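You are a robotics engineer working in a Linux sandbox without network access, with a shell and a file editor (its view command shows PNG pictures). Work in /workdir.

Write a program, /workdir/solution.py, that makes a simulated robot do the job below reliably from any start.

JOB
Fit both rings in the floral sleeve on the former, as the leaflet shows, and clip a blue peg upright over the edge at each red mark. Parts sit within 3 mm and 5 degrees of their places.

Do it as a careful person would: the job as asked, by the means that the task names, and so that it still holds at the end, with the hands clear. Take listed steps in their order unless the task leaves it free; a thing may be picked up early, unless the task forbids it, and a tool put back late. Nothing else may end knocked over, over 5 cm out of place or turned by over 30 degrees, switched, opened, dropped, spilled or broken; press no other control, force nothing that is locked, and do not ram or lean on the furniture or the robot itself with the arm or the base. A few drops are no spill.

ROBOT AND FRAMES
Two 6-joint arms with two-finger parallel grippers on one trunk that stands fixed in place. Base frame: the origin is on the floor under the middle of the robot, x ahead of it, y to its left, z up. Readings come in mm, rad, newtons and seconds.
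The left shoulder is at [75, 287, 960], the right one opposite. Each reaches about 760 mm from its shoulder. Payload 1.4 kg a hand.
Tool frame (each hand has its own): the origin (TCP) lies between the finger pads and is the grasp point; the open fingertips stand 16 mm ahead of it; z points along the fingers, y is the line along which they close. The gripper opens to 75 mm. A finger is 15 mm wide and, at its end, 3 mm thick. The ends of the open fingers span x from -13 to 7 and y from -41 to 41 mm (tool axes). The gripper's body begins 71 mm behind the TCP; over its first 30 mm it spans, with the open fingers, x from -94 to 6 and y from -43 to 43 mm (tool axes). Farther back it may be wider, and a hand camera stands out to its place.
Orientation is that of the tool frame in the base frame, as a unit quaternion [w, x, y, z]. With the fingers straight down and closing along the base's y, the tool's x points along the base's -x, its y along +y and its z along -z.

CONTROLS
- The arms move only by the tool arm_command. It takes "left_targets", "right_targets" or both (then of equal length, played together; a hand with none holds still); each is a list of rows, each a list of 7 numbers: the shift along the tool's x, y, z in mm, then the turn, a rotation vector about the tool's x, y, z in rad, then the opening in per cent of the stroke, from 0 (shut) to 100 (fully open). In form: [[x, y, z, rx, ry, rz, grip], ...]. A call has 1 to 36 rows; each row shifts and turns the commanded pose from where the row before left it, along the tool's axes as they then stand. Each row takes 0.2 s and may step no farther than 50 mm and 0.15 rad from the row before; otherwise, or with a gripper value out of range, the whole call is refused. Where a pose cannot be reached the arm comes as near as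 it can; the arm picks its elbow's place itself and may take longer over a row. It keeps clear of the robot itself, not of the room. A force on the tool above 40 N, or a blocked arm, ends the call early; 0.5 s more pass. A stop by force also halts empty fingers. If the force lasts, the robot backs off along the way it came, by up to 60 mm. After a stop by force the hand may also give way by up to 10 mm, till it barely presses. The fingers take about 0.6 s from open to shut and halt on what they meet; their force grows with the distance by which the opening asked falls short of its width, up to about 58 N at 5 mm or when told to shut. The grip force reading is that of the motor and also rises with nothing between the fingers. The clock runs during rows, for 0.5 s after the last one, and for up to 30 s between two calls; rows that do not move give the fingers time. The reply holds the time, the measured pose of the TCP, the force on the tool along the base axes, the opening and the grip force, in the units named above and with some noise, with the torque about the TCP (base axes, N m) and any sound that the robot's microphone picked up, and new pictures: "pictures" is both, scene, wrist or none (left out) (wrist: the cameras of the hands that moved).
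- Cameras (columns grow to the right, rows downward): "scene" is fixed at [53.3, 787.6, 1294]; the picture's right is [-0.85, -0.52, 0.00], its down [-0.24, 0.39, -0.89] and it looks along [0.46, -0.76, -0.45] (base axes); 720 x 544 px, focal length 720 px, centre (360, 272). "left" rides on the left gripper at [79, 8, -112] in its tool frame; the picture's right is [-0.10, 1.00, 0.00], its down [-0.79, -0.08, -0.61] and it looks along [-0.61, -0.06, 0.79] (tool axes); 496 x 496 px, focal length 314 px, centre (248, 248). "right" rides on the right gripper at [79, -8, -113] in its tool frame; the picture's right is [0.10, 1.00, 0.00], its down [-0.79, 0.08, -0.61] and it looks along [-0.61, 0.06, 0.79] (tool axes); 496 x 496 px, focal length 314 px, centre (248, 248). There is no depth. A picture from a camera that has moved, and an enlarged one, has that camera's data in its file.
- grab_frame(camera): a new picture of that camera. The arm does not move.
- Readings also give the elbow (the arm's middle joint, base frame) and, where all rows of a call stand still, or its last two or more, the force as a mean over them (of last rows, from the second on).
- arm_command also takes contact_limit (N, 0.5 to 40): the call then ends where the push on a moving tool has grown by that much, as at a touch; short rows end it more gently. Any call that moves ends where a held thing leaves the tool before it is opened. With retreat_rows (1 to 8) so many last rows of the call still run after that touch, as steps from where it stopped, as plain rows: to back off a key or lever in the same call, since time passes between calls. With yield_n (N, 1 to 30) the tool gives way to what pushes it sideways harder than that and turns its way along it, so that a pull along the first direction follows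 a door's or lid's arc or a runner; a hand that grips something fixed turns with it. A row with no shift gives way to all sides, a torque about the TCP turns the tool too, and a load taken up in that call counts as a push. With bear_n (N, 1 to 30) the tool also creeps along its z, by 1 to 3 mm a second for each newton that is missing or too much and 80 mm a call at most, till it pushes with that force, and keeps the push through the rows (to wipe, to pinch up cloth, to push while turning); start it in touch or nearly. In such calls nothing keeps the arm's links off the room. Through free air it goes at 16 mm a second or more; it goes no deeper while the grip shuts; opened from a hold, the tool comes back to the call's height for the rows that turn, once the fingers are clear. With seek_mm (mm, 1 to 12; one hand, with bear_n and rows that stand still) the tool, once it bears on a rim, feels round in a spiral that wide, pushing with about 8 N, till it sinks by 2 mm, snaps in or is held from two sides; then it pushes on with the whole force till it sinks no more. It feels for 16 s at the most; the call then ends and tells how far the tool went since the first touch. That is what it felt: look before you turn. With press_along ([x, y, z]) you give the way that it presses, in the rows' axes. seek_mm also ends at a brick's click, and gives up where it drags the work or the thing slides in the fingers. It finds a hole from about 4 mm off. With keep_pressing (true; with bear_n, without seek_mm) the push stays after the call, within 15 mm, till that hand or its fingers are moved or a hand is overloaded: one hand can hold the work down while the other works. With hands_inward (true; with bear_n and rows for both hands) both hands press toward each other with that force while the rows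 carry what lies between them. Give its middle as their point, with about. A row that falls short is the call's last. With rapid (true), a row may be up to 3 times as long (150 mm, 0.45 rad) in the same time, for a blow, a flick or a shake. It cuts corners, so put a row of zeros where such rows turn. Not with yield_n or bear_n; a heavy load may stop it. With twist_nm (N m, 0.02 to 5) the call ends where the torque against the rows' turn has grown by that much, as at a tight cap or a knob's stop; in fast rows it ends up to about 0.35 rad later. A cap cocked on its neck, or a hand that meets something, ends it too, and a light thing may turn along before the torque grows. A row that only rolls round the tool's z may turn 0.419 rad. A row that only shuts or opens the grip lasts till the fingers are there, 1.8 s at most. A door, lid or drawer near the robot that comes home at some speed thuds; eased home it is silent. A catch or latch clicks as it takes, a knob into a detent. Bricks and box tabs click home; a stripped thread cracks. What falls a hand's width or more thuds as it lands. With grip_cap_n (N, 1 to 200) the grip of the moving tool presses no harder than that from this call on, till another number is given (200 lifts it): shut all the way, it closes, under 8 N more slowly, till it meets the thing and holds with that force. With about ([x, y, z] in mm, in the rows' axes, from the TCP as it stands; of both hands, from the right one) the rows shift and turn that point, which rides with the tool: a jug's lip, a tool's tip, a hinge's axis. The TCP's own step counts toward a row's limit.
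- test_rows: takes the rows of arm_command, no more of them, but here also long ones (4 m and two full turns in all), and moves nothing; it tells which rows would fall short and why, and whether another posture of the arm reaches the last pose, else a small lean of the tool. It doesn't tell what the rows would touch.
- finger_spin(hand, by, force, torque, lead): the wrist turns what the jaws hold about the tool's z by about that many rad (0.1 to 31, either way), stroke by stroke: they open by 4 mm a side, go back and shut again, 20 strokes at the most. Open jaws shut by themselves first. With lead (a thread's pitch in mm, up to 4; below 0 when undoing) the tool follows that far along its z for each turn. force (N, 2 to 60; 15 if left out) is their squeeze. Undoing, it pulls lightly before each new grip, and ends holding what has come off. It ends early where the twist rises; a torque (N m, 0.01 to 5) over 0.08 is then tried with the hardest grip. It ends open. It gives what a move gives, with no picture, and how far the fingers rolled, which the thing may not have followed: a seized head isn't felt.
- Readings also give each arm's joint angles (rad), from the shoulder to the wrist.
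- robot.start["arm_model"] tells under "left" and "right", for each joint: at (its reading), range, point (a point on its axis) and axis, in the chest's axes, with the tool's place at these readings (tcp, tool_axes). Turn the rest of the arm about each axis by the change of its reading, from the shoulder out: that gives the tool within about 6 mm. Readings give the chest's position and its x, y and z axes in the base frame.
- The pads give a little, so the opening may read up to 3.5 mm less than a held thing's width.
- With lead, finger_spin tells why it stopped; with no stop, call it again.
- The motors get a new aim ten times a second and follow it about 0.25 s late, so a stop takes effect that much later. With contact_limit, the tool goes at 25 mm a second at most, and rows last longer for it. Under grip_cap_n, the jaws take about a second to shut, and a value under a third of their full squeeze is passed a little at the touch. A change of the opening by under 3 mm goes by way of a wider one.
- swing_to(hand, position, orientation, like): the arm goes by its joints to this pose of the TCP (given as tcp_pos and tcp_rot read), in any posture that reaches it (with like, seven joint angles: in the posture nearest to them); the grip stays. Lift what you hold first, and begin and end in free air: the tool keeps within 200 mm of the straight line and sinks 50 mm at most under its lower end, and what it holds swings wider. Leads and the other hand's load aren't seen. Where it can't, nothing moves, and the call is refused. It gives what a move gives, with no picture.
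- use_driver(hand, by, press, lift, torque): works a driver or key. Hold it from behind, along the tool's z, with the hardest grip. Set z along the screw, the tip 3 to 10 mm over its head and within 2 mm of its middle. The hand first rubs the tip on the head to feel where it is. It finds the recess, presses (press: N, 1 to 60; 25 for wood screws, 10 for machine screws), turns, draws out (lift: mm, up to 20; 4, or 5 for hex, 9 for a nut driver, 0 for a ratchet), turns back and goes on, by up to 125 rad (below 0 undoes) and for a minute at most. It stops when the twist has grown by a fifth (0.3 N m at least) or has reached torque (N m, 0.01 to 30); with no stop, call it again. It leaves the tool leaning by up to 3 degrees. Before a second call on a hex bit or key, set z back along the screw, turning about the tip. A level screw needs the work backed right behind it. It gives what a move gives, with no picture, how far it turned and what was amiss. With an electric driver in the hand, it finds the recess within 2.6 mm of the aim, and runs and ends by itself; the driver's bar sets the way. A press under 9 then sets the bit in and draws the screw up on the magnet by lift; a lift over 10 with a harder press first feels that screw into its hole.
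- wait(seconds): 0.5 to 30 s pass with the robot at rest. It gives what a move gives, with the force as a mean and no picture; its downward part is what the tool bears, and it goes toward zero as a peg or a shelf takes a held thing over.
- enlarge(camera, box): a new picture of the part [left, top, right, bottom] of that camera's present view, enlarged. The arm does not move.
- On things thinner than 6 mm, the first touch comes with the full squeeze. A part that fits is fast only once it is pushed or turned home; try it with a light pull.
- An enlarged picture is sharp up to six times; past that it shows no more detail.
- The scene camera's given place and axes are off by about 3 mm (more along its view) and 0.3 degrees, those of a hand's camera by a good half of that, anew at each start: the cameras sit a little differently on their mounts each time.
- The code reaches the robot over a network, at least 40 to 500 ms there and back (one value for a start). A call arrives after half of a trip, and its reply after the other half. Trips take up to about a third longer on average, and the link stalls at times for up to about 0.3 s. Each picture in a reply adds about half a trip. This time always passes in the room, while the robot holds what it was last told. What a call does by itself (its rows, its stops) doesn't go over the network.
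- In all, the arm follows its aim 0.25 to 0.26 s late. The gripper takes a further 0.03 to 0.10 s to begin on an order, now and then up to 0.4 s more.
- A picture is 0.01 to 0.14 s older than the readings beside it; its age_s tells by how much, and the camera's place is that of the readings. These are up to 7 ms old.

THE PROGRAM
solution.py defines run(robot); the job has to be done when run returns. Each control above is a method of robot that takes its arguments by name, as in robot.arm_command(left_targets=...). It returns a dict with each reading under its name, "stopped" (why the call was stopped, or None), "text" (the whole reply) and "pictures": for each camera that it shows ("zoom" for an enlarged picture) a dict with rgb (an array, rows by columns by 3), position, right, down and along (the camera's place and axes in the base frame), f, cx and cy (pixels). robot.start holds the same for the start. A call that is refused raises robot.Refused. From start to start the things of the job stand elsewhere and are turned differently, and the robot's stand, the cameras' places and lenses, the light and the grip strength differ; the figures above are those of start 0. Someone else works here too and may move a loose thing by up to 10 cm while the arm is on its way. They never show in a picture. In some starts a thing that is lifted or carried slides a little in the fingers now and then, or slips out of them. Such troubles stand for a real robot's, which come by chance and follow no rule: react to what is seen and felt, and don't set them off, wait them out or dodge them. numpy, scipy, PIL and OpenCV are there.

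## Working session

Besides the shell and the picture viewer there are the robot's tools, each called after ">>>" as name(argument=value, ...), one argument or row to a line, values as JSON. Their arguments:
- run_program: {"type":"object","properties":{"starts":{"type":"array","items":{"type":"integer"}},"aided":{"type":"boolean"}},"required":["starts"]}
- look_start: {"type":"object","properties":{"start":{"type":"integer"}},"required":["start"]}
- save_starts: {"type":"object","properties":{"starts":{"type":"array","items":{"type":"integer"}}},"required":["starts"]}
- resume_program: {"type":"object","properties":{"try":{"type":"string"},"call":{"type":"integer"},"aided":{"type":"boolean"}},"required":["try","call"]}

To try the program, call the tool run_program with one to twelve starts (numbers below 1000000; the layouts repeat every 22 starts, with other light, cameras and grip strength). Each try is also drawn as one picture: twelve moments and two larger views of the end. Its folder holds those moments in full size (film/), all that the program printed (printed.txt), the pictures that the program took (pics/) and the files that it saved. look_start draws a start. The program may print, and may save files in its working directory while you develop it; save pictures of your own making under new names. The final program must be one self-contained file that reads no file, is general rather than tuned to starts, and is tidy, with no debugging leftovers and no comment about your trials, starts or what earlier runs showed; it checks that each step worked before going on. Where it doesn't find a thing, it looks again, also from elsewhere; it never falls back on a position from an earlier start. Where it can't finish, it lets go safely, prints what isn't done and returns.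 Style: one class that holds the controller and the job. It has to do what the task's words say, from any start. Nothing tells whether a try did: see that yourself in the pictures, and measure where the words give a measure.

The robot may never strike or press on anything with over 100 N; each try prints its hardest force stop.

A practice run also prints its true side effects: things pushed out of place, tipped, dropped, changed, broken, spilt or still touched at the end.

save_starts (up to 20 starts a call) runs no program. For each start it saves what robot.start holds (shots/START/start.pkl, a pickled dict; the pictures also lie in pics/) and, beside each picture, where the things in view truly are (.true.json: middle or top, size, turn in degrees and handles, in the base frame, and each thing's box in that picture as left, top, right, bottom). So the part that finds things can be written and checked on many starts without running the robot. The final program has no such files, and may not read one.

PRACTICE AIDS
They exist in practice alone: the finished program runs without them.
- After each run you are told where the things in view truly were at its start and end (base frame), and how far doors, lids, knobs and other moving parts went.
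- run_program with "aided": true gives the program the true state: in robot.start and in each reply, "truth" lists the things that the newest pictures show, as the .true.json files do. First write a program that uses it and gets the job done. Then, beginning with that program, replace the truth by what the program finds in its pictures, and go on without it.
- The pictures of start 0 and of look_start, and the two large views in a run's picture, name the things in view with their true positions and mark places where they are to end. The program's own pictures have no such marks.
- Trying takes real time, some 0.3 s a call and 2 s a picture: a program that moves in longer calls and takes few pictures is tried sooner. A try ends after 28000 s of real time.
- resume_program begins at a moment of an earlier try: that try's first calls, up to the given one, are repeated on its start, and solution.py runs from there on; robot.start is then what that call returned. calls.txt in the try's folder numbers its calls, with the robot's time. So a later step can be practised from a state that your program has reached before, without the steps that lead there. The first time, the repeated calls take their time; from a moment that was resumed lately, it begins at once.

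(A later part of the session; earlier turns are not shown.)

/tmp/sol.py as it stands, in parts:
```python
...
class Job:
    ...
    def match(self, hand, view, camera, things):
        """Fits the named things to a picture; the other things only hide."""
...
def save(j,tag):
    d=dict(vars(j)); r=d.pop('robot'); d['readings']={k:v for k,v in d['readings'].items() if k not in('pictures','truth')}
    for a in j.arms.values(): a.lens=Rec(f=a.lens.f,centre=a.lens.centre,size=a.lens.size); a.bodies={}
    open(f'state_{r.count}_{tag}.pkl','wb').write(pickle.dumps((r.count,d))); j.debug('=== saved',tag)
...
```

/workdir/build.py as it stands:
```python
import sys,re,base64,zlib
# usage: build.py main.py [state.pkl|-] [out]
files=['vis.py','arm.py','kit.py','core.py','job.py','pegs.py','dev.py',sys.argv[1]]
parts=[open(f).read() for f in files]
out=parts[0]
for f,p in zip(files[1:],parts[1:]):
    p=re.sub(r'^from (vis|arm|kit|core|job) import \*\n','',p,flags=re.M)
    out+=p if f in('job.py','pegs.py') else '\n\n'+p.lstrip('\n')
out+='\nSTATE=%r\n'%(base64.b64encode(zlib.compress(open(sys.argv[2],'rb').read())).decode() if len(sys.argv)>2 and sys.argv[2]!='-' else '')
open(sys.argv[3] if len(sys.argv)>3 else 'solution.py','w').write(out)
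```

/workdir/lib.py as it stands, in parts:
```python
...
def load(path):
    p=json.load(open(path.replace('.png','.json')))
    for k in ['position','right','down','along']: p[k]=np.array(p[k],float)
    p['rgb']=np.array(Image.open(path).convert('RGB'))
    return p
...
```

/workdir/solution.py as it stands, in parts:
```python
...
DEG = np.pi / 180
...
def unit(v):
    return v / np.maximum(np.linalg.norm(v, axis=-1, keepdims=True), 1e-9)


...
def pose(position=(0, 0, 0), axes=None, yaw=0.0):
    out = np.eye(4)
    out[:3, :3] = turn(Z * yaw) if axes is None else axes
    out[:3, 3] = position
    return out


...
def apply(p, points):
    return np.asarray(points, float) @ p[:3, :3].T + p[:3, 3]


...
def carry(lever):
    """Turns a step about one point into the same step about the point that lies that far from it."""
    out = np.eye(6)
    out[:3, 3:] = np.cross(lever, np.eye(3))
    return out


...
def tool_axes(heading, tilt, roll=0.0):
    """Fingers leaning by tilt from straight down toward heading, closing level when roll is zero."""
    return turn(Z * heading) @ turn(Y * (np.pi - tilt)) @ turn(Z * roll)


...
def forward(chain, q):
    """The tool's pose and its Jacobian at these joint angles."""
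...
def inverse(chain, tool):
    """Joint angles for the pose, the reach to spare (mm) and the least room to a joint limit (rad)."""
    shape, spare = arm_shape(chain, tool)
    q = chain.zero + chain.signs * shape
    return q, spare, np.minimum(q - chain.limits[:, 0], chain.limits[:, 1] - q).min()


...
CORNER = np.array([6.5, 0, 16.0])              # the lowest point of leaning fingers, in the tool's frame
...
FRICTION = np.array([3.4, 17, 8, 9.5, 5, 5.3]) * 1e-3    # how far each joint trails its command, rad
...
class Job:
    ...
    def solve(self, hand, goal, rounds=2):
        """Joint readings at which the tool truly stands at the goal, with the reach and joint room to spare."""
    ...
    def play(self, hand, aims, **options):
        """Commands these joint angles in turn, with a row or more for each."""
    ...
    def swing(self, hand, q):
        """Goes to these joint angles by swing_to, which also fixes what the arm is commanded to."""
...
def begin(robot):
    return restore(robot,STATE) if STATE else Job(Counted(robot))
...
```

View /tmp/m.png

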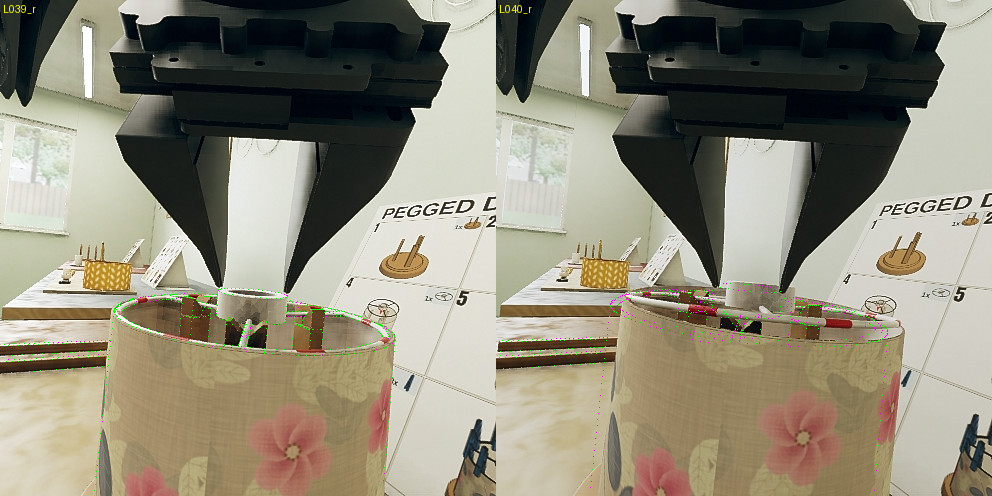

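```bash
cd /workdir && cat > sg7.py <<'E'
import pickle,numpy as np,re,sys,collections
np.set_printoptions(precision=2,suppress=True,linewidth=200)
R=pickle.load(open('/tmp/sends.pkl','rb'))
rows=[]
for run in sorted({x['run'] for x in R}):
    L=open(f'runs/{run}/log.txt').read().split('\n'); S={int(x['call']):x for x in R if x['run']==run}; on=False
    for l in L:
        on|='##### turn_former' in l
        m=re.match(r'\[(\d+) t\d+\]    settled (\d) \[(.*?)\]',l)
        if m and on and int(m[2]):
            c,n=int(m[1]),int(m[2]); e=float(m[3].split()[2])
            if any(k not in S for k in range(c-n+1,c+1)) or abs(e)>6: continue
            for k in range(c,c-n,-1):
                x=S[k]; dq=x['q']-x['q0']; dz=x['J'][2]@dq; before=e+dz
                rows.append((run,x['h'],k-(c-n),before,e,x['spare'],(x['aim']-x['aim0'])[1]*1e3,(x['aim0']-x['q0'])[1]*1e3)); e=before
A=np.array([r[1:] for r in rows]); runs=np.array([r[0] for r in rows])
def rep(tag,m):
    b,a=A[m,2],A[m,3]
    if m.sum()<12: return
    p=np.polyfit(b,a,1); print(f'{tag:28s} n {m.sum():4d} rms before {np.sqrt((b**2).mean()):.2f} after {np.sqrt((a**2).mean()):.2f} slope {p[0]:+.2f} bias {p[1]:+.2f} resid {np.std(a-np.polyval(p,b)):.2f}')
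rep('all',np.ones(len(A),bool))
for k in range(1,6): rep(f'step {k}',A[:,1]==k)
for lo,hi in ((0,1),(1,2),(2,3),(3,5),(5,20)): rep(f'|before| {lo}-{hi} step>1',(np.abs(A[:,2])>=lo)&(np.abs(A[:,2])<hi)&(A[:,1]>1))
for lo,hi in ((0,18),(18,24),(24,30),(30,45),(45,200)): rep(f'spare {lo}-{hi}',(A[:,4]>=lo)&(A[:,4]<hi))
for lo,hi in ((0,3),(3,10),(10,100)): rep(f'shoulder daim {lo}-{hi}',(np.abs(A[:,5])>=lo)&(np.abs(A[:,5])<hi))
for r in sorted(set(runs)):
    for h in (0,1): rep(f'{r} {h}',(runs==r)&(A[:,0]==h)&(A[:,1]>1))
E
python3 sg7.py
```

```text
all                          n  978 rms before 3.26 after 2.17 slope +0.17 bias +0.12 resid 2.10
step 1                       n  453 rms before 3.84 after 2.28 slope +0.17 bias +0.29 resid 2.18
step 2                       n  257 rms before 2.82 after 2.10 slope +0.17 bias -0.17 resid 2.04
step 3                       n  156 rms before 2.50 after 2.07 slope +0.23 bias -0.06 resid 1.99
step 4                       n  101 rms before 2.50 after 1.98 slope +0.17 bias +0.50 resid 1.87
|before| 0-1 step>1          n   88 rms before 0.61 after 1.37 slope +0.83 bias +0.04 resid 1.27
|before| 1-2 step>1          n  198 rms before 1.53 after 1.65 slope +0.14 bias +0.18 resid 1.62
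|before| 2-3 step>1          n  112 rms before 2.51 after 2.18 slope +0.11 bias -0.38 resid 2.13
|before| 3-5 step>1          n  100 rms before 3.76 after 2.63 slope +0.17 bias -0.21 resid 2.54
|before| 5-20 step>1         n   27 rms before 6.40 after 3.52 slope +0.22 bias +0.17 resid 3.21
spare 18-24                  n   43 rms before 4.46 after 3.19 slope -0.22 bias -0.70 resid 3.00
spare 24-30                  n  213 rms before 4.07 after 2.48 slope +0.09 bias +0.24 resid 2.44
spare 30-45                  n  504 rms before 3.18 after 2.24 slope +0.28 bias +0.27 resid 2.05
spare 45-200                 n  213 rms before 2.07 after 1.26 slope +0.18 bias -0.17 resid 1.19
shoulder daim 0-3            n  614 rms before 2.85 after 2.13 slope +0.22 bias +0.06 resid 2.04
shoulder daim 3-10           n  102 rms before 4.20 after 2.31 slope +0.06 bias +0.23 resid 2.29
shoulder daim 10-100         n  261 rms before 3.72 after 2.21 slope +0.16 bias +0.22 resid 2.12
024_start1 1                 n   55 rms before 2.84 after 2.10 slope -0.01 bias -0.15 resid 2.09
024_start13 1                n   31 rms before 2.55 after 2.01 slope +0.04 bias -0.37 resid 1.97
024_start14 1                n   42 rms before 2.43 after 1.76 slope +0.14 bias +0.04 resid 1.72
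024_start16 1                n   15 rms before 2.80 after 2.14 slope +0.02 bias -0.81 resid 1.97
024_start17 1                n   14 rms before 1.56 after 1.29 slope +0.69 bias -0.06 resid 0.71
024_start2 0                 n   23 rms before 2.51 after 1.88 slope -0.02 bias +0.16 resid 1.87
024_start2 1                 n   24 rms before 2.19 after 1.68 slope +0.09 bias +0.58 resid 1.55
024_start3 1                 n   29 rms before 1.32 after 1.22 slope +0.20 bias +0.24 resid 1.16
024_start4 1                 n   83 rms before 2.62 after 2.15 slope +0.29 bias +0.02 resid 2.02
026_start0 0                 n   19 rms before 2.31 after 1.74 slope +0.54 bias -0.28 resid 1.06
026_start0 1                 n   34 rms before 3.52 after 2.59 slope -0.12 bias -0.55 resid 2.52
026_start1 1                 n   61 rms before 2.95 after 2.56 slope +0.23 bias +0.66 resid 2.29
026_start11 0                n   16 rms before 3.47 after 2.44 slope +0.45 bias +0.03 resid 1.87
026_start11 1                n   15 rms before 2.88 after 1.94 slope +0.25 bias +0.42 resid 1.75
026_start9 1                 n   30 rms before 1.79 after 1.40 slope +0.45 bias -0.34 resid 1.09
```

```bash
cd /workdir && cat > m8.py <<'E'
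def run(robot):
    j=begin(robot); out=open('exp.txt','w',buffering=1)
    rng=np.random.default_rng(1)
    for hand,q0 in (('right',[0.625,0.78,0.883,0.456,1.412,-0.176]),('left',[0.404,0.78,0.86,0.763,1.939,0.416])):
        arm=j.arms[hand]; q0=np.array(q0); home=arm.q.copy()
        if hand=='right':
            l=j.arms['left']; q=l.q.copy(); q[0]+=0.0
            try: j.swing('left',inverse(l.chain,pose([330,330,1030],tool_axes(0,15*DEG)))[0])
            except Exception as e: print(e)
            left_home=l.q.copy()
        j.swing(hand,q0)
        def J(q=None):
            T,Jm=forward(arm.chain,arm.q if q is None else q); return carry(T[:3,:3]@CORNER)@Jm
        def z(q): return apply(forward(arm.chain,q)[0],CORNER)[2]
        def two(dz,q,ds):
            q=q.copy()
            p0=apply(forward(arm.chain,q)[0],CORNER); out_=unit((p0-arm.chain.points[0])*[1,1,0]); q[1]+=ds
            for _ in range(4):
                e=p0+Z*dz-apply(forward(arm.chain,q)[0],CORNER); A=np.array([out_,Z])@J(q)[:3,2:4]
                q[2:4]+=np.linalg.solve(A,[e@out_,e[2]])
            return q
        for rep in range(8):
            for ds,n in ((0,4),(12,4),(24,4),(24,2),(-15,4),(-15,2)):
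                mid=q0+rng.normal(0,0.004,6)*[0,0,1,1,0,0]
                top=two(12,mid,-ds*0.6e-3); low=two(-20,mid,ds*1e-3)
                lead=FRICTION*np.sign(low-mid)*(np.abs(low-mid)>3e-3)
                j.play(hand,[top-lead]*2)
                j.play(hand,list(np.linspace(top,mid,n+1)[1:]+lead)); a=arm.q.copy()
                j.play(hand,list(np.linspace(mid,low,n+1)[1:]+lead)); b=arm.q.copy()
                print(hand,f'{ds}/{n}',*np.round([z(a)-z(mid),z(b)-z(low)],2),*np.round((low-mid)[1:4]*1e3),*np.round((mid+lead-a)[1:4]*1e3,1),*np.round((low+lead-b)[1:4]*1e3,1),file=out)
        if hand=='right': j.swing(hand,inverse(arm.chain,pose([330,-300,1030],tool_axes(0,15*DEG)))[0])
E
python3 build.py m8.py && python3 -c "import ast;ast.parse(open('solution.py').read())"
```

```text
(no output)
```

>>> run_program(
  starts=[0,1],
)

```text
start 0: the program ran to its end; ended at 419 s after 292 calls; force stops 0; side effects: none; picture: runs/028_start0/film.png
truly, at the start (base frame, mm): plain ring middle [529.0, 385.0, 767.0], turned -90.0 degrees; floral sleeve middle [634.0, 230.0, 807.0], turned -90.0 degrees; spoked ring middle [629.0, -200.0, 773.0], turned -90.0 degrees; blue peg middle [462.0, -96.0, 806.0], turned 0.0 degrees; blue peg middle [462.0, -127.0, 806.0], turned 0.0 degrees; blue peg middle [462.0, -158.0, 806.0], turned 0.0 degrees; blue peg middle [462.0, -189.0, 806.0], turned 0.0 degrees; blue peg middle [462.0, -220.0, 806.0], turned 0.0 degrees; blue peg middle [462.0, -251.0, 806.0], turned 0.0 degrees; blue peg middle [462.0, -282.0, 806.0], turned 0.0 degrees; blue peg middle [462.0, -313.0, 806.0], turned 0.0 degrees; blue peg middle [462.0, -344.0, 806.0], turned 0.0 degrees; blue peg lever middle [454.0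, -344.0, 803.0], turned to 9.7 degrees (shut 0.0, open 15.0); blue peg lever middle [454.0, -313.0, 803.0], turned to 9.7 degrees (shut 0.0, open 15.0); blue peg lever middle [454.0, -282.0, 803.0], turned to 9.7 degrees (shut 0.0, open 15.0); blue peg lever middle [454.0, -251.0, 803.0], turned to 9.7 degrees (shut 0.0, open 15.0)
truly, at the end (base frame, mm): plain ring middle [529.0, 385.0, 767.0], turned -90.0 degrees; floral sleeve middle [634.0, 230.0, 807.0], turned -90.0 degrees; spoked ring middle [629.0, -200.0, 773.0], turned -90.0 degrees; blue peg middle [462.0, -96.0, 806.0], turned 0.0 degrees; blue peg middle [462.0, -127.0, 806.0], turned 0.0 degrees; blue peg middle [462.0, -158.0, 806.0], turned 0.0 degrees; blue peg middle [462.0, -189.0, 806.0], turned 0.0 degrees; blue peg middle [462.0, -220.0, 806.0], turned 0.0 degrees; blue peg middle [462.0, -251.0, 806.0], turned 0.0 degrees; blue peg middle [462.0, -282.0, 806.0], turned 0.0 degrees; blue peg middle [462.0, -313.0, 806.0], turned 0.0 degrees; blue peg middle [462.0, -344.0, 806.0], turned 0.0 degrees; shade former middle [634.0, 40.0, 820.0], turned -90.0 degrees; pegging board middle [579.0, 40.0, 766.0], turned -90.0 degrees; blue peg lever middle [454.0, -313.0, 803.0], turned to 9.7 degrees (shut 0.0, open 15.0); blue peg lever middle [454.0, -282.0, 803.0], turned to 9.7 degrees (shut 0.0, open 15.0)
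truly, parts that move: blue peg lever turns from 0 (shut) to 15 (open) degrees: 9.7 at the start, 9.7 to 9.7 on the way, 9.7 at the end; blue peg lever turns from 0 (shut) to 15 (open) degrees: 9.7 at the start, 9.7 to 9.7 on the way, 9.7 at the end; blue peg lever turns from 0 (shut) to 15 (open) degrees: 9.7 at the start, 9.7 to 9.7 on the way, 9.7 at the end; blue peg lever turns from 0 (shut) to 15 (open) degrees: 9.7 at the start, 9.7 to 9.7 on the way, 9.7 at the end; blue peg lever turns from 0 (shut) to 15 (open) degrees: 9.7 at the start, 9.7 to 9.7 on the way, 9.7 at the end; blue peg lever turns from 0 (shut) to 15 (open) degrees: 9.7 at the start, 9.7 to 9.7 on the way, 9.7 at the end

start 1: the program ran to its end; ended at 344 s after 292 calls; force stops 0; side effects: none; picture: runs/028_start1/film.png
truly, at the start (base frame, mm): plain ring middle [579.0, 285.0, 767.0], turned -90.0 degrees; floral sleeve middle [684.0, 130.0, 807.0], turned -90.0 degrees; spoked ring middle [679.0, -300.0, 773.0], turned -90.0 degrees; blue peg middle [512.0, -196.0, 806.0], turned 0.0 degrees; blue peg middle [512.0, -227.0, 806.0], turned 0.0 degrees; blue peg middle [512.0, -258.0, 806.0], turned 0.0 degrees; blue peg middle [512.0, -289.0, 806.0], turned 0.0 degrees; blue peg middle [512.0, -320.0, 806.0], turned 0.0 degrees; blue peg middle [512.0, -351.0, 806.0], turned 0.0 degrees; blue peg middle [512.0, -382.0, 806.0], turned 0.0 degrees; blue peg middle [512.0, -413.0, 806.0], turned 0.0 degrees; blue peg middle [512.0, -444.0, 806.0], turned 0.0 degrees; blue peg lever middle [504.0, -444.0, 803.0], turned to 9.7 degrees (shut 0.0, open 15.0); blue peg lever middle [504.0, -413.0, 803.0], turned to 9.7 degrees (shut 0.0, open 15.0); blue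 peg lever middle [504.0, -382.0, 803.0], turned to 9.7 degrees (shut 0.0, open 15.0); blue peg lever middle [504.0, -351.0, 803.0], turned to 9.7 degrees (shut 0.0, open 15.0)
truly, at the end (base frame, mm): plain ring middle [579.0, 285.0, 767.0], turned -90.0 degrees; floral sleeve middle [684.0, 130.0, 807.0], turned -90.0 degrees; spoked ring middle [679.0, -300.0, 773.0], turned -90.0 degrees; blue peg middle [512.0, -196.0, 806.0], turned 0.0 degrees; blue peg middle [512.0, -227.0, 806.0], turned 0.0 degrees; blue peg middle [512.0, -258.0, 806.0], turned 0.0 degrees; blue peg middle [512.0, -289.0, 806.0], turned 0.0 degrees; blue peg middle [512.0, -320.0, 806.0], turned 0.0 degrees; blue peg middle [512.0, -351.0, 806.0], turned 0.0 degrees; blue peg middle [512.0, -382.0, 806.0], turned 0.0 degrees; blue peg middle [512.0, -413.0, 806.0], turned 0.0 degrees; blue peg middle [512.0, -444.0, 806.0], turned 0.0 degrees; shade former middle [684.0, -60.0, 820.0], turned -90.0 degrees; pegging board middle [629.0, -60.0, 766.0], turned -90.0 degrees; blue peg lever middle [504.0, -289.0, 803.0], turned to 9.7 degrees (shut 0.0, open 15.0); blue peg lever middle [504.0, -320.0, 803.0], turned to 9.7 degrees (shut 0.0, open 15.0)
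truly, parts that move: blue peg lever turns from 0 (shut) to 15 (open) degrees: 9.7 at the start, 9.7 to 9.7 on the way, 9.7 at the end; blue peg lever turns from 0 (shut) to 15 (open) degrees: 9.7 at the start, 9.7 to 9.7 on the way, 9.7 at the end; blue peg lever turns from 0 (shut) to 15 (open) degrees: 9.7 at the start, 9.7 to 9.7 on the way, 9.7 at the end; blue peg lever turns from 0 (shut) to 15 (open) degrees: 9.7 at the start, 9.7 to 9.7 on the way, 9.7 at the end; blue peg lever turns from 0 (shut) to 15 (open) degrees: 9.7 at the start, 9.7 to 9.7 on the way, 9.7 at the end; blue peg lever turns from 0 (shut) to 15 (open) degrees: 9.7 at the start, 9.7 to 9.7 on the way, 9.7 at the end; blue peg lever turns from 0 (shut) to 15 (open) degrees: 9.7 at the start, 9.7 to 9.7 on the way, 9.7 at the end; blue peg lever turns from 0 (shut) to 15 (open) degrees: 9.7 at the start, 9.7 to 9.7 on the way, 9.7 at the end
```

```bash
cd /workdir && cat > ex2.py <<'E'
import collections,numpy as np,sys,glob
np.set_printoptions(precision=1,suppress=True,linewidth=200,floatmode='fixed',sign=' ')
for f in sorted(glob.glob(f'/workdir/runs/{sys.argv[1]}_start*/exp.txt')):
    d=collections.defaultdict(list)
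    for l in open(f):
        w=l.split(); d[w[0],w[1]].append([float(x) for x in w[2:]])
    print(f)
    for k,v in d.items():
        v=np.array(v); print(f'{k[0]:5s} {k[1]:6s} A {v[:,0].mean():5.1f}±{v[:,0].std(ddof=1):.1f} B {v[:,1].mean():5.1f}±{v[:,1].std(ddof=1):.1f} B-A {(v[:,1]-v[:,0]).mean():5.1f}±{(v[:,1]-v[:,0]).std(ddof=1):.1f} move',v[0,2:5],'trail',v[:,8:11].mean(0),'±',v[:,8:11].std(0))
E
python3 ex2.py 028
```

```text
/workdir/runs/028_start0/exp.txt
right 0/4    A   3.1±3.0 B   0.4±3.4 B-A  -2.8±2.8 move [  0.0  71.0 -60.0] trail [ 2.5  3.3 -4.8] ± [ 6.9  5.0  2.9]
right 12/4   A  -4.5±1.8 B  -4.1±1.4 B-A   0.3±1.1 move [ 12.0  42.0 -33.0] trail [15.3 -2.8 -0.7] ± [ 2.1  5.9  5.6]
right 24/4   A  -2.4±2.1 B  -2.2±1.3 B-A   0.1±1.9 move [24.0 14.0 -6.0] trail [18.2 -4.7  4.1] ± [ 3.2  5.8  4.3]
right 24/2   A  -0.5±2.1 B  -3.0±1.8 B-A  -2.5±2.6 move [24.0 14.0 -6.0] trail [16.2 -2.7  2.1] ± [ 5.0  6.5  4.0]
right -15/4  A  -0.3±1.3 B  -0.2±0.7 B-A   0.1±1.2 move [-15.0 108.0 -95.0] trail [-17.9  11.1 -14.7] ± [ 4.6  8.9  5.9]
right -15/2  A  -3.2±2.4 B  -1.1±0.7 B-A   2.1±3.0 move [-15.0 108.0 -95.0] trail [-17.0   6.8 -12.5] ± [ 4.8  8.6  5.7]
left  0/4    A   1.4±3.8 B   2.0±2.4 B-A   0.6±4.2 move [  0.0  74.0 -62.0] trail [11.5 -9.6  8.0] ± [ 3.1  2.8  2.9]
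left  12/4   A  -5.4±1.6 B  -5.0±1.4 B-A   0.4±2.0 move [ 12.0  48.0 -40.0] trail [ 16.6 -11.2  10.6] ± [ 3.2  5.8  5.2]
left  24/4   A  -5.8±2.1 B  -5.2±1.0 B-A   0.6±2.5 move [ 24.0  23.0 -18.0] trail [15.4 -9.9 10.6] ± [ 3.3  4.9  5.7]
left  24/2   A  -3.3±3.0 B  -4.3±1.2 B-A  -1.1±3.4 move [ 24.0  23.0 -19.0] trail [ 18.1 -11.2   9.4] ± [ 4.9  6.3  4.1]
left  -15/4  A  -0.5±0.5 B  -0.7±1.0 B-A  -0.2±1.3 move [-15.0 106.0 -91.0] trail [-11.3  -6.5   4.0] ± [ 3.9  7.2  5.8]
left  -15/2  A  -1.1±2.5 B  -1.5±1.0 B-A  -0.3±3.2 move [-15.0 106.0 -91.0] trail [-11.2  -9.5   5.7] ± [ 3.4  6.0  4.6]
/workdir/runs/028_start1/exp.txt
right 0/4    A   2.5±3.1 B   0.8±2.8 B-A  -1.7±2.1 move [  0.0  71.0 -60.0] trail [ 4.7  0.5 -3.7] ± [ 3.4  6.3  4.7]
right 12/4   A  -3.8±2.1 B  -2.9±2.1 B-A   0.9±2.8 move [ 12.0  42.0 -33.0] trail [15.4  0.6 -2.3] ± [ 4.2  5.2  3.2]
right 24/4   A  -4.3±2.3 B  -2.6±2.5 B-A   1.7±3.3 move [24.0 14.0 -6.0] trail [18.0 -5.0  3.4] ± [ 3.6  6.3  3.9]
right 24/2   A   0.6±2.4 B  -3.5±1.3 B-A  -4.1±2.9 move [24.0 14.0 -6.0] trail [17.2 -5.9  3.3] ± [ 2.6  4.5  2.2]
right -15/4  A   1.2±1.4 B  -0.1±1.4 B-A  -1.2±1.9 move [-15.0 108.0 -95.0] trail [-16.5   9.6 -15.1] ± [ 3.7  4.8  3.5]
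right -15/2  A  -2.4±1.7 B  -0.3±0.6 B-A   2.1±1.7 move [-15.0 108.0 -95.0] trail [-15.6   6.4 -12.1] ± [ 4.2  8.6  6.9]
left  0/4    A  -0.2±2.4 B   0.2±3.6 B-A   0.4±4.6 move [  0.0  74.0 -62.0] trail [ 6.8 -6.0  4.2] ± [ 5.1  7.8  7.6]
left  12/4   A  -5.6±1.4 B  -4.9±1.7 B-A   0.7±1.5 move [ 12.0  48.0 -40.0] trail [15.7 -9.0  8.7] ± [ 2.9  9.0  6.5]
left  24/4   A  -6.2±1.6 B  -5.8±1.6 B-A   0.3±2.4 move [ 24.0  23.0 -18.0] trail [ 15.8 -11.8   9.5] ± [  4.1  10.3   8.2]
left  24/2   A  -3.0±2.7 B  -5.2±2.0 B-A  -2.2±2.3 move [ 24.0  23.0 -19.0] trail [14.8 -7.4  6.1] ± [ 3.6  9.9  8.2]
left  -15/4  A  -0.3±1.0 B  -0.8±1.3 B-A  -0.5±1.7 move [-15.0 106.0 -90.0] trail [-13.5  -3.4   2.8] ± [ 3.1  8.4  5.9]
left  -15/2  A  -1.7±1.6 B  -1.6±1.1 B-A   0.0±1.7 move [-15.0 106.0 -91.0] trail [-15.9  -1.0   0.2] ± [  6.4  13.0   9.4]
```

```bash
cd /workdir && tail -42 runs/026_start1/log.txt | cut -c1-260; python3 - <<'E'
import pickle,numpy as np
np.set_printoptions(precision=1,suppress=True,linewidth=220,sign=' ',floatmode='fixed')
R=pickle.load(open('/tmp/sends.pkl','rb'))
xs=[x for x in R if x['run']=='026_start1' and x['h']==1][-16:]
for x in xs:
    print(int(x['call']),x['h'],int(x['n']),'sp %.0f'%x['spare'],'move',(x['J']@(x['q']-x['q0']))[:3],'trail',(x['aim']-x['q'])*1e3,x['force'])
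E
```

```text
[487 t653] ##### experiment
[489 t660] TRUE sleeve [687.0, -62.0, 842.0] ring [685. -59. 888.] 0:+15.5 1:+12.5 2:+7.5 3:+0.5 4:+14.5 5:+15.5 6:+18.5 7:+19.5 8:+19.5
[489 t660]   L187l sc0.52 [ 0.1  0.1 -0.3][-0.  -0.1 -0.1] board:154/0.94 former:200/0.83 sleeve:214/0.61 spoked:266/0.76 8:53/0.42 7:40/0.42 6:49/0.31 5:87/0.62 4:44/0.41 3:41/0.29 2:52/0.29 1:48/0.50 0:49/0.96
[489 t660]   L188l sc0.54 [ 0.1  1.5 -0.3][-0.1 -0.1 -0.3] board:152/0.97 former:210/0.87 sleeve:210/0.74 spoked:290/0.69 8:45/0.49 7:43/0.53 6:57/0.26 5:93/0.63 4:53/0.34 3:40/0.38 2:48/0.33 1:50/0.54 0:47/1.00
[489 t660] CREEP start sleeve 3.84 4:+4.26 5:+2.43 6:+1.62 7:+2.34 8:+1.96 0:+1.54 1:+2.05 2:+1.30 3:+1.25
[491 t693] TRUE sleeve [687.0, -62.0, 842.0] ring [685. -59. 888.] 0:+15.5 1:+12.5 2:+7.5 3:+0.5 4:+14.5 5:+15.5 6:+18.5 7:+19.5 8:+19.5
[491 t693]   L189l sc0.53 [-0.1  0.1 -0.1][-0.  -0.1 -0.1] board:153/0.96 former:200/0.82 sleeve:214/0.60 spoked:249/0.81 8:53/0.43 7:42/0.45 6:48/0.33 5:87/0.64 4:44/0.48 3:41/0.37 2:54/0.30 1:48/0.56 0:49/0.96
[491 t693]   L190l sc0.55 [ 0.   1.5 -0.2][-0.1 -0.1 -0.2] board:154/0.96 former:210/0.88 sleeve:212/0.72 spoked:292/0.70 8:43/0.51 7:43/0.49 6:55/0.29 5:95/0.68 4:53/0.40 3:39/0.36 2:53/0.40 1:49/0.57 0:48/0.98
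[491 t693] CREEP wait sleeve 4.02 4:+4.26 5:+2.43 6:+1.62 7:+2.35 8:+1.96 0:+1.54 1:+2.05 2:+2.35 3:+1.21
[493 t726] TRUE sleeve [687.0, -62.0, 842.0] ring [685. -59. 888.] 0:+15.5 1:+12.5 2:+7.5 3:+0.5 4:+14.5 5:+15.5 6:+18.5 7:+19.5 8:+19.5
[493 t726]   L191l sc0.53 [-0.   0.3 -0.1][-0. -0. -0.] board:153/0.94 former:200/0.82 sleeve:216/0.62 spoked:245/0.82 8:53/0.45 7:43/0.44 6:52/0.33 5:92/0.63 4:44/0.39 3:41/0.27 2:56/0.29 1:48/0.62 0:49/0.96
[493 t726]   L192l sc0.55 [ 0.4  1.6 -0.2][-0.  -0.1 -0.3] board:154/0.97 former:211/0.86 sleeve:210/0.71 spoked:287/0.71 8:44/0.48 7:43/0.49 6:57/0.26 5:101/0.63 4:53/0.38 3:39/0.33 2:50/0.32 1:47/0.64 0:47/0.98
[493 t726] CREEP wait sleeve 3.9 4:+4.26 5:+2.43 6:+1.62 7:+3.12 8:+1.96 0:+1.54 1:+2.05 2:+2.97 3:+1.19
[495 t759] TRUE sleeve [687.0, -62.0, 842.0] ring [685. -59. 888.] 0:+15.5 1:+12.5 2:+7.5 3:+0.5 4:+14.5 5:+15.5 6:+18.5 7:+19.5 8:+19.5
[495 t759]   L193l sc0.54 [ 0.   0.4 -0.1][-0. -0. -0.] board:153/0.93 former:200/0.83 sleeve:215/0.63 spoked:246/0.82 8:51/0.47 7:44/0.45 6:52/0.29 5:94/0.64 4:43/0.42 3:41/0.32 2:56/0.23 1:49/0.61 0:49/0.94
[495 t759]   L194l sc0.54 [0.1 1.7 0. ][-0.1 -0.1 -0.2] board:153/0.97 former:211/0.88 sleeve:206/0.72 spoked:288/0.70 8:44/0.45 7:44/0.50 6:56/0.29 5:101/0.64 4:52/0.40 3:42/0.26 2:48/0.31 1:48/0.62 0:48/0.98
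[495 t759] CREEP wait sleeve 3.7 4:+4.26 5:+2.43 6:+1.62 7:+3.93 8:+1.96 0:+1.54 1:+2.05 2:+4.34 3:+1.14
[503 t788] TRUE sleeve [687.0, -62.0, 842.0] ring [685. -59. 888.] 0:+15.5 1:+12.5 2:+7.5 3:+0.5 4:+14.5 5:+15.5 6:+18.5 7:+19.5 8:+19.5
[503 t788]   L195l sc0.54 [-0.1  0.5 -0.1][-0. -0. -0.] board:154/0.93 former:200/0.82 sleeve:216/0.61 spoked:246/0.81 8:52/0.44 7:43/0.44 6:51/0.29 5:97/0.65 4:43/0.40 3:41/0.27 2:61/0.28 1:48/0.60 0:49/0.94
[503 t788]   L196l sc0.55 [ 0.1  1.7 -0.2][-0.1 -0.1 -0.2] board:153/0.98 former:218/0.89 sleeve:209/0.70 spoked:292/0.68 8:50/0.44 7:43/0.49 6:58/0.24 5:99/0.66 4:52/0.37 3:39/0.31 2:51/0.31 1:47/0.81 0:47/0.98
[503 t788] CREEP air sleeve 3.54 4:+4.26 5:+2.43 6:+1.62 7:+4.60 8:+1.96 0:+1.54 1:+2.05 2:+4.67 3:+1.09
[511 t817] TRUE sleeve [687.0, -62.0, 842.0] ring [685. -59. 888.] 0:+15.5 1:+12.5 2:+7.5 3:+0.5 4:+14.5 5:+15.5 6:+18.5 7:+19.5 8:+19.5
[511 t817]   L197l sc0.53 [-0.2  0.6 -0.1][-0. -0. -0.] board:155/0.92 former:200/0.83 sleeve:215/0.61 spoked:257/0.77 8:50/0.46 7:42/0.48 6:51/0.29 5:98/0.66 4:42/0.40 3:42/0.38 2:61/0.25 1:52/0.63 0:49/0.94
[511 t817]   L198l sc0.55 [0.4 1.7 0.1][-0.  -0.1 -0.3] board:153/0.97 former:213/0.90 sleeve:206/0.71 spoked:292/0.69 8:49/0.43 7:44/0.48 6:57/0.30 5:97/0.66 4:51/0.39 3:41/0.39 2:51/0.39 1:47/0.85 0:47/0.98
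[511 t817] CREEP air sleeve 3.46 4:+4.26 5:+2.43 6:+1.62 7:+5.30 8:+1.96 0:+1.54 1:+2.05 2:+6.64 3:+1.00
[512 t817] TRUE sleeve [687.0, -62.0, 842.0] ring [685. -59. 888.] 0:+15.5 1:+12.5 2:+7.5 3:+0.5 4:+14.5 5:+15.5 6:+18.5 7:+19.5 8:+19.5
[512 t817]   L199l sc0.54 [-0.1  0.6 -0.1][-0. -0. -0.] board:153/0.92 former:199/0.84 sleeve:217/0.63 spoked:251/0.80 8:53/0.40 7:41/0.44 6:51/0.31 5:99/0.67 4:42/0.40 3:41/0.32 2:61/0.25 1:53/0.70 0:49/0.94
[512 t817]   L200l sc0.56 [0.2 1.6 0. ][-0.  -0.1 -0.2] board:153/0.97 former:209/0.90 sleeve:211/0.73 spoked:287/0.69 8:43/0.51 7:44/0.48 6:55/0.25 5:97/0.69 4:52/0.38 3:41/0.32 2:49/0.33 1:47/0.94 0:48/0.98
[513 t817] TRUE sleeve [687.0, -62.0, 842.0] ring [685. -59. 888.] 0:+15.5 1:+12.5 2:+7.5 3:+0.5 4:+14.5 5:+15.5 6:+18.5 7:+19.5 8:+19.5
[513 t817]   L201r sc0.51 [ 0.5 -0.1  1.4][ 0. -0.  0.] board:69/1.00 former:276/0.83 sleeve:226/0.58 spoked:228/0.67 8:43/0.40 7:60/0.47 6:50/0.32 5:58/0.24 4:39/0.36 3:30/0.57 2:66/0.59 1:61/0.90 0:40/0.97
[513 t817]   L202r sc0.54 [ 0.8 -0.6  2. ][0.  0.1 0.1] board:70/0.99 former:277/0.84 sleeve:208/0.65 spoked:237/0.63 8:43/0.49 7:66/0.50 6:51/0.45 5:56/0.36 4:40/0.47 3:31/0.71 2:88/0.76 1:60/0.95 0:40/0.97
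[513 t817] placed sleeve [-1.71  0.46  3.37] 0.96 226 0.58
[513 t817] placed spoked [0.15 0.25 0.08] 0.18 228 0.67
[513 t817] peg placed 4 [-0.04 -0.1   1.96] [-0.62 -0.64  0.51] 43 0.4
[513 t817] peg placed 5 [0.57 0.44 0.29] [-0.08 -1.03  1.46] 60 0.47
[513 t817] peg placed 6 [ 1.81 -1.83 -0.06] [-1.84 -1.22 -0.65] 50 0.32
[513 t817] peg placed 7 [-0.75  0.37  4.39] [-0.08 -0.61  0.94] 58 0.24
[513 t817] peg placed 8 [ 0.86 -0.2   0.94] [-1.24 -0.56 -2.6 ] 39 0.36
[513 t817] peg placed 0 [ 0.91 -0.21  0.91] [-2.82 -1.31  2.07] 30 0.57
[513 t817] peg placed 1 [-0.01 -0.13  4.48] [-1.88  0.19 -0.95] 66 0.59
[513 t817] peg placed 2 [1.05 0.57 5.65] [0.32 1.13 1.24] 61 0.9
[513 t817] peg placed 3 [ 0.66  1.67 -1.01] [-0.44  2.92 -0.07] 40 0.97
485 1 3 sp 34 move [-2.0 -1.2 23.5] trail [ -4.0  30.9 -47.5  31.7  -2.9  -0.5] [-3.3 -0.5 -0.2]
488 1 15 sp 28 move [-233.2 -194.2  119.7] trail [ -3.2  28.7 -38.7  18.8  -8.4  -5.2] [-1.4  0.4 -0.3]
496 1 16 sp 30 move [-2.7 -0.4 -0.9] trail [  0.3  37.5 -53.8  26.2  -0.8   1.4] [-3.6  1.2 -2.9]
497 1 16 sp 30 move [-0.1  0.5  0.7] trail [ -1.1  39.2 -53.6  26.7  -1.5  -0.1] [-0.8  1.3 -2.0]
498 1 16 sp 30 move [ 0.2  0.3  0.2] trail [ -0.9  40.6 -55.9  29.6   0.8  -1.3] [ 0.2  0.2 -0.2]
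499 1 16 sp 29 move [ 0.1 -0.7 -0.5] trail [  0.5  35.0 -48.5  23.1   0.7   2.2] [-1.7  0.8 -1.5]
500 1 16 sp 29 move [-0.8  0.8 -0.4] trail [ -0.6  33.8 -46.8  17.9   0.7   1.7] [-3.3  1.5 -2.7]
501 1 16 sp 32 move [-0.2 -0.7 -0.8] trail [  0.5  48.8 -74.9  40.7  -1.1  -3.1] [-3.1  1.4 -1.7]
502 1 16 sp 31 move [ 0.6 -0.2  1.2] trail [  0.6  42.4 -60.2  32.0  -1.0  -1.1] [-3.0  1.8 -1.8]
504 1 16 sp 30 move [-0.6  0.2  0.6] trail [  0.3  39.2 -51.6  23.0  -1.2   0.0] [-2.8  1.7 -1.8]
505 1 16 sp 31 move [-0.1  0.1 -0.5] trail [  0.7  44.0 -62.3  30.4   0.7   2.2] [-1.1  0.1 -0.2]
506 1 16 sp 31 move [ 0.6 -0.2  0.1] trail [  0.3  42.9 -60.4  31.7  -0.8   1.9] [-2.3  1.5 -2.2]
507 1 16 sp 30 move [-0.0 -0.9 -0.4] trail [  2.8  39.1 -55.6  26.8   0.8   5.8] [-2.4  1.5 -0.5]
508 1 16 sp 29 move [-0.3  0.8  0.6] trail [  1.0  35.5 -46.7  19.5   0.3   1.8] [-3.2  2.1 -1.8]
509 1 16 sp 30 move [-0.2  1.0 -0.4] trail [ -0.9  41.2 -57.7  27.8   0.2  -2.7] [-1.7  0.8 -1.6]
510 1 16 sp 31 move [-0.1 -0.7 -0.8] trail [  0.1  45.6 -67.7  34.9  -1.2  -0.3] [-2.2  1.6 -1.0]
```

```bash
cd /workdir && cat > sg8.py <<'E'
import pickle,numpy as np,sys
from PIL import Image,ImageDraw
R=pickle.load(open('/tmp/sends.pkl','rb'))
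runs=sys.argv[1:]
im=Image.new('RGB',(1400,200*len(runs)),'white'); d=ImageDraw.Draw(im)
for i,run in enumerate(runs):
    y0=200*i+100; d.line([(0,y0),(1400,y0)],fill='gray'); d.text((5,y0-95),run,fill='black')
    for k in (-4,-2,2,4): d.line([(0,y0+k*15),(1400,y0+k*15)],fill=(225,225,225))
    for x in R:
        if x['run']==run:
            e=x['J']@(x['aim']-x['q']); out=x['T'][:2,3]-[75,287*(1-2*x['h'])]; out=out/np.linalg.norm(out)
            r=e[:2]@out; px=x['call']*2.6; py=y0-r*15; s=2+(x['n']>8)*2
            d.ellipse([px-s,py-s,px+s,py+s],fill='red' if x['h'] else 'blue')
im.save('/tmp/m.png')
E
python3 sg8.py 026_start0 026_start1 026_start9 026_start11 024_start4
```

```text
(no output)
```

View /tmp/m.png

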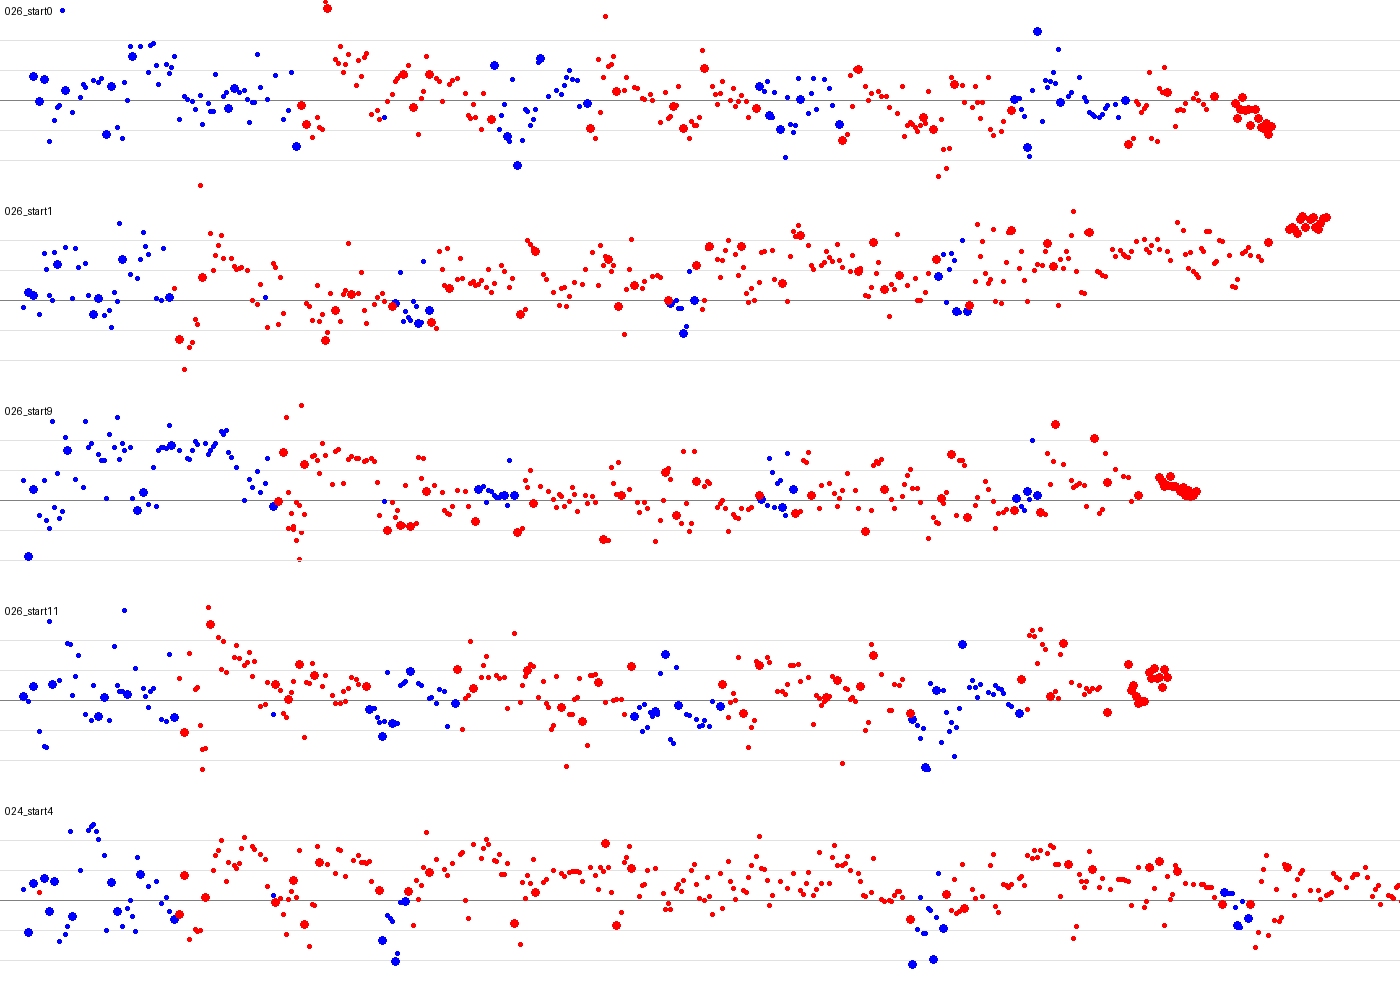

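```bash
cd /workdir && grep -n '' runs/026_start1/log.txt | sed -n '/\[470 /,/##### experiment/p' | cut -c1-250; python3 - <<'E'
import pickle,numpy as np
np.set_printoptions(precision=1,suppress=True,linewidth=220,sign=' ',floatmode='fixed')
R=pickle.load(open('/tmp/sends.pkl','rb'))
xs=[x for x in R if x['run']=='026_start1' and 474<=x['call']<=486]
for x in xs:
    print(int(x['call']),x['h'],int(x['n']),'sp %.0f'%x['spare'],'move',(x['J']@(x['q']-x['q0']))[:3],'trail',(x['aim']-x['q'])*1e3,x['force'])
E
```

```text
614:[470 t634]    settled 4 [-1.9 -1.4  2.2] [-0.1  0.3  0.1]
615:[471 t634] TRUE sleeve [686.0, -62.0, 842.0] ring [685. -59. 888.] 0:+14.5 1:+8.5 2:+6.5 3:-2.5 4:+14.5 5:+16.5 6:+19.5 7:+19.5 8:+19.5
616:[471 t634]   L174r sc0.57 [ 0.2  1.  -0.1][-0.  -0.1  0.2] board:196/0.86 former:66/0.77 sleeve:84/0.50 spoked:168/0.83 8:51/0.22 7:12/0.42 3:58/0.88 2:53/0.60 1:8/0.50
617:[471 t634]   L175r sc0.60 [0.2 0.8 0. ][-0.  -0.   0.1] board:196/0.86 former:91/0.74 sleeve:82/0.61 spoked:173/0.83 8:50/0.32 7:11/0.36 3:59/0.93 2:54/0.59 1:11/0.64
618:[471 t634] SLID
619:[471 t634]   L175r sc0.63 [ 1.7  1.6 -2.4][-4.3  0.  -0.4] load:65/0.80
620:[472 t634] TRUE sleeve [686.0, -62.0, 842.0] ring [685. -59. 888.] 0:+14.5 1:+8.5 2:+6.5 3:-2.5 4:+14.5 5:+16.5 6:+18.5 7:+19.5 8:+19.5
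621:[472 t634]   L176l sc0.48 [-0.4 -0.4  0.5][ 0.1 -0.1 -0.1] board:78/0.97 former:137/0.81 sleeve:142/0.48 spoked:211/0.76 8:43/0.33 7:14/0.57 5:80/0.59 4:44/0.48 3:41/0.34 2:51/0.37 1:48/0.38
622:[472 t634]   L177l sc0.50 [-0.4  0.8  0.7][ 0.1 -0.2 -0.2] board:77/1.00 former:138/0.80 sleeve:144/0.57 spoked:253/0.65 8:44/0.36 7:14/0.50 5:86/0.65 4:47/0.43 3:40/0.47 2:60/0.42 1:48/0.56
623:[472 t634]   L177l sc0.69 [-1.7 -2.7  0.9][ 1.8 -1.3  0.7] load:42/0.88
624:[472 t634] peg error 0 [ 0.95  1.27 -3.83] [1.34 2.18 0.19]
625:[476 t641]    settled 4 [-1.8 -0.6  2.1] [0.2 0.1 0.2]
626:[477 t641] TRUE sleeve [687.0, -62.0, 842.0] ring [685. -59. 889.] 0:+16.5 1:+9.5 2:+6.5 3:-0.5 4:+13.5 5:+15.5 6:+18.5 7:+20.5 8:+20.5
627:[477 t641]   L178l sc0.48 [-0.4  0.1  0.2][ 0.  -0.   0.1] board:80/0.97 former:132/0.79 sleeve:141/0.52 spoked:214/0.77 8:42/0.31 7:16/0.50 6:1/0.00 5:80/0.57 4:44/0.41 3:41/0.34 2:49/0.47 1:47/0.43
628:[477 t641]   L179l sc0.51 [-0.6  1.   0.2][-0.  -0.1  0. ] board:79/0.99 former:134/0.80 sleeve:145/0.67 spoked:259/0.66 8:43/0.35 7:16/0.56 6:2/0.00 5:87/0.60 4:48/0.44 3:39/0.49 2:62/0.52 1:48/0.56
629:[477 t641]   L179l sc0.77 [ 0.  -0.6  0.2][-0.   0.   0.2] load:41/0.95
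630:[477 t641] peg error 0 [ 1.49  1.16 -1.94] [-0.16 -0.07 -0.07]
631:[481 t647]    settled 4 [-0.6 -0.7  0.2] [ 0.4 -0.3  0.3]
632:[482 t647] TRUE sleeve [686.0, -62.0, 842.0] ring [685. -59. 888.] 0:+14.5 1:+8.5 2:+6.5 3:+1.5 4:+14.5 5:+16.5 6:+18.5 7:+19.5 8:+18.5
633:[482 t647]   L180r sc0.59 [-0.1 -0.2 -0.3][-0.  0. -0.] board:192/0.85 former:61/0.85 sleeve:81/0.51 spoked:164/0.84 8:49/0.22 7:13/0.38 3:57/0.93 2:53/0.62 1:5/1.00
634:[482 t647]   L181r sc0.62 [-0.2 -0.4 -0.2][-0.   0.1 -0.1] board:193/0.85 former:77/0.78 sleeve:77/0.69 spoked:166/0.83 8:44/0.34 7:13/0.38 3:57/0.95 2:53/0.62 1:7/0.71
635:[482 t647]   L181r sc0.50 [-0.   0.1  0.2][0.1 0.1 0. ] load:61/0.59
636:[483 t647] TRUE sleeve [686.0, -62.0, 842.0] ring [685. -59. 888.] 0:+14.5 1:+8.5 2:+6.5 3:+1.5 4:+14.5 5:+16.5 6:+18.5 7:+19.5 8:+18.5
637:[483 t647]   L182l sc0.48 [-0.2 -0.2  0. ][ 0.  -0.1 -0. ] board:81/0.99 former:135/0.81 sleeve:142/0.42 spoked:221/0.76 8:44/0.36 7:18/0.56 5:81/0.59 4:44/0.50 3:41/0.34 2:51/0.33 1:48/0.42
638:[483 t647]   L183l sc0.52 [-0.3  0.8 -0.3][-0.  -0.1 -0.1] board:82/0.99 former:133/0.83 sleeve:145/0.71 spoked:251/0.67 8:41/0.44 7:18/0.50 5:86/0.64 4:49/0.47 3:39/0.44 2:52/0.48 1:50/0.52
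639:[483 t647]   L183l sc0.75 [-0.2 -0.1 -0. ][ 0.  -0.   0.1] load:41/0.93
640:[483 t647] peg error 0 [ 0.33  0.91 -0.31] [-0.43  0.09 -0.33]
641:[486 t653] TRUE sleeve [687.0, -62.0, 842.0] ring [685. -59. 888.] 0:+15.5 1:+12.5 2:+7.5 3:+0.5 4:+14.5 5:+15.5 6:+18.5 7:+19.5 8:+19.5
642:[486 t653]   L184l sc0.53 [ 0.   0.1 -0.1][ 0.  -0.1 -0.1] board:153/0.93 former:197/0.84 sleeve:208/0.58 spoked:261/0.77 8:48/0.40 7:28/0.50 6:7/0.57 5:82/0.65 4:44/0.39 3:41/0.32 2:51/0.29 1:48/0.44 0:49/0.96
643:[486 t653]   L185l sc0.57 [ 0.7  1.7 -0.3][-0.1 -0.1 -0.4] board:150/0.97 former:211/0.90 sleeve:206/0.75 spoked:289/0.70 8:45/0.47 7:27/0.63 6:18/0.22 5:92/0.71 4:50/0.44 3:39/0.33 2:51/0.41 1:51/0.55 0:47/1.00
644:[487 t653] TRUE sleeve [687.0, -62.0, 842.0] ring [685. -59. 888.] 0:+15.5 1:+12.5 2:+7.5 3:+0.5 4:+14.5 5:+15.5 6:+18.5 7:+19.5 8:+19.5
645:[487 t653]   L186r sc0.60 [ 0.6 -0.9  0.2][-0.1 -0.1 -0.2] board:188/0.86 former:70/0.79 sleeve:55/0.65 spoked:173/0.83 8:28/0.25 7:9/0.33 4:1/0.00 3:66/0.85 2:57/0.51 1:32/0.44 0:76/0.75
646:[487 t653] placed spoked [-0.16  0.14  0.15] 0.17 173 0.83
647:[487 t653] placed sleeve [-2.13  0.47  3.5 ] 0.86 55 0.65
648:[487 t653] peg placed 3 [ 1.1   1.32 -1.19] [-0.57  2.83  0.45] 76 0.75
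649:[487 t653] === saved before_experiment
650:[487 t653] ##### experiment
474 1 1 sp 40 move [-0.7 -0.5  0.1] trail [ -7.1   8.1 -36.5  33.1   6.6   3.9] [ 4.2  2.1  1.0]
475 1 1 sp 41 move [-0.2 -0.3 -0.3] trail [ -7.5   9.6 -35.8  32.5   4.4   2.9] [ 1.9  1.9  0.7]
476 1 1 sp 41 move [-0.7 -0.5 -1.4] trail [ -7.7   6.5 -29.4  23.8   6.9   3.6] [-0.6  0.8  0.0]
478 1 1 sp 41 move [ 0.9  1.1  1.1] trail [ -1.9   4.6 -29.2  14.4   3.5   1.1] [ 2.0  0.0  0.0]
479 1 1 sp 42 move [-1.4 -1.1 -0.8] trail [ -3.7   9.3 -37.2  22.1   5.2  -0.3] [-2.9 -0.8 -1.1]
480 1 1 sp 42 move [ 0.1  1.5  1.5] trail [ -3.1   6.1 -21.5   4.2   3.9   0.6] [ 0.1  0.6  0.4]
481 1 1 sp 42 move [ 0.5 -0.9  0.0] trail [ -5.4   6.1 -17.8   3.9   4.0  -3.9] [ 1.9  1.0  0.8]
484 1 1 sp 42 move [ 0.1 -0.1 -0.1] trail [ -5.1   6.4 -19.4   6.1   3.8  -6.0] [ 1.8  0.7  0.0]
485 1 3 sp 34 move [-2.0 -1.2 23.5] trail [ -4.0  30.9 -47.5  31.7  -2.9  -0.5] [-3.3 -0.5 -0.2]
```

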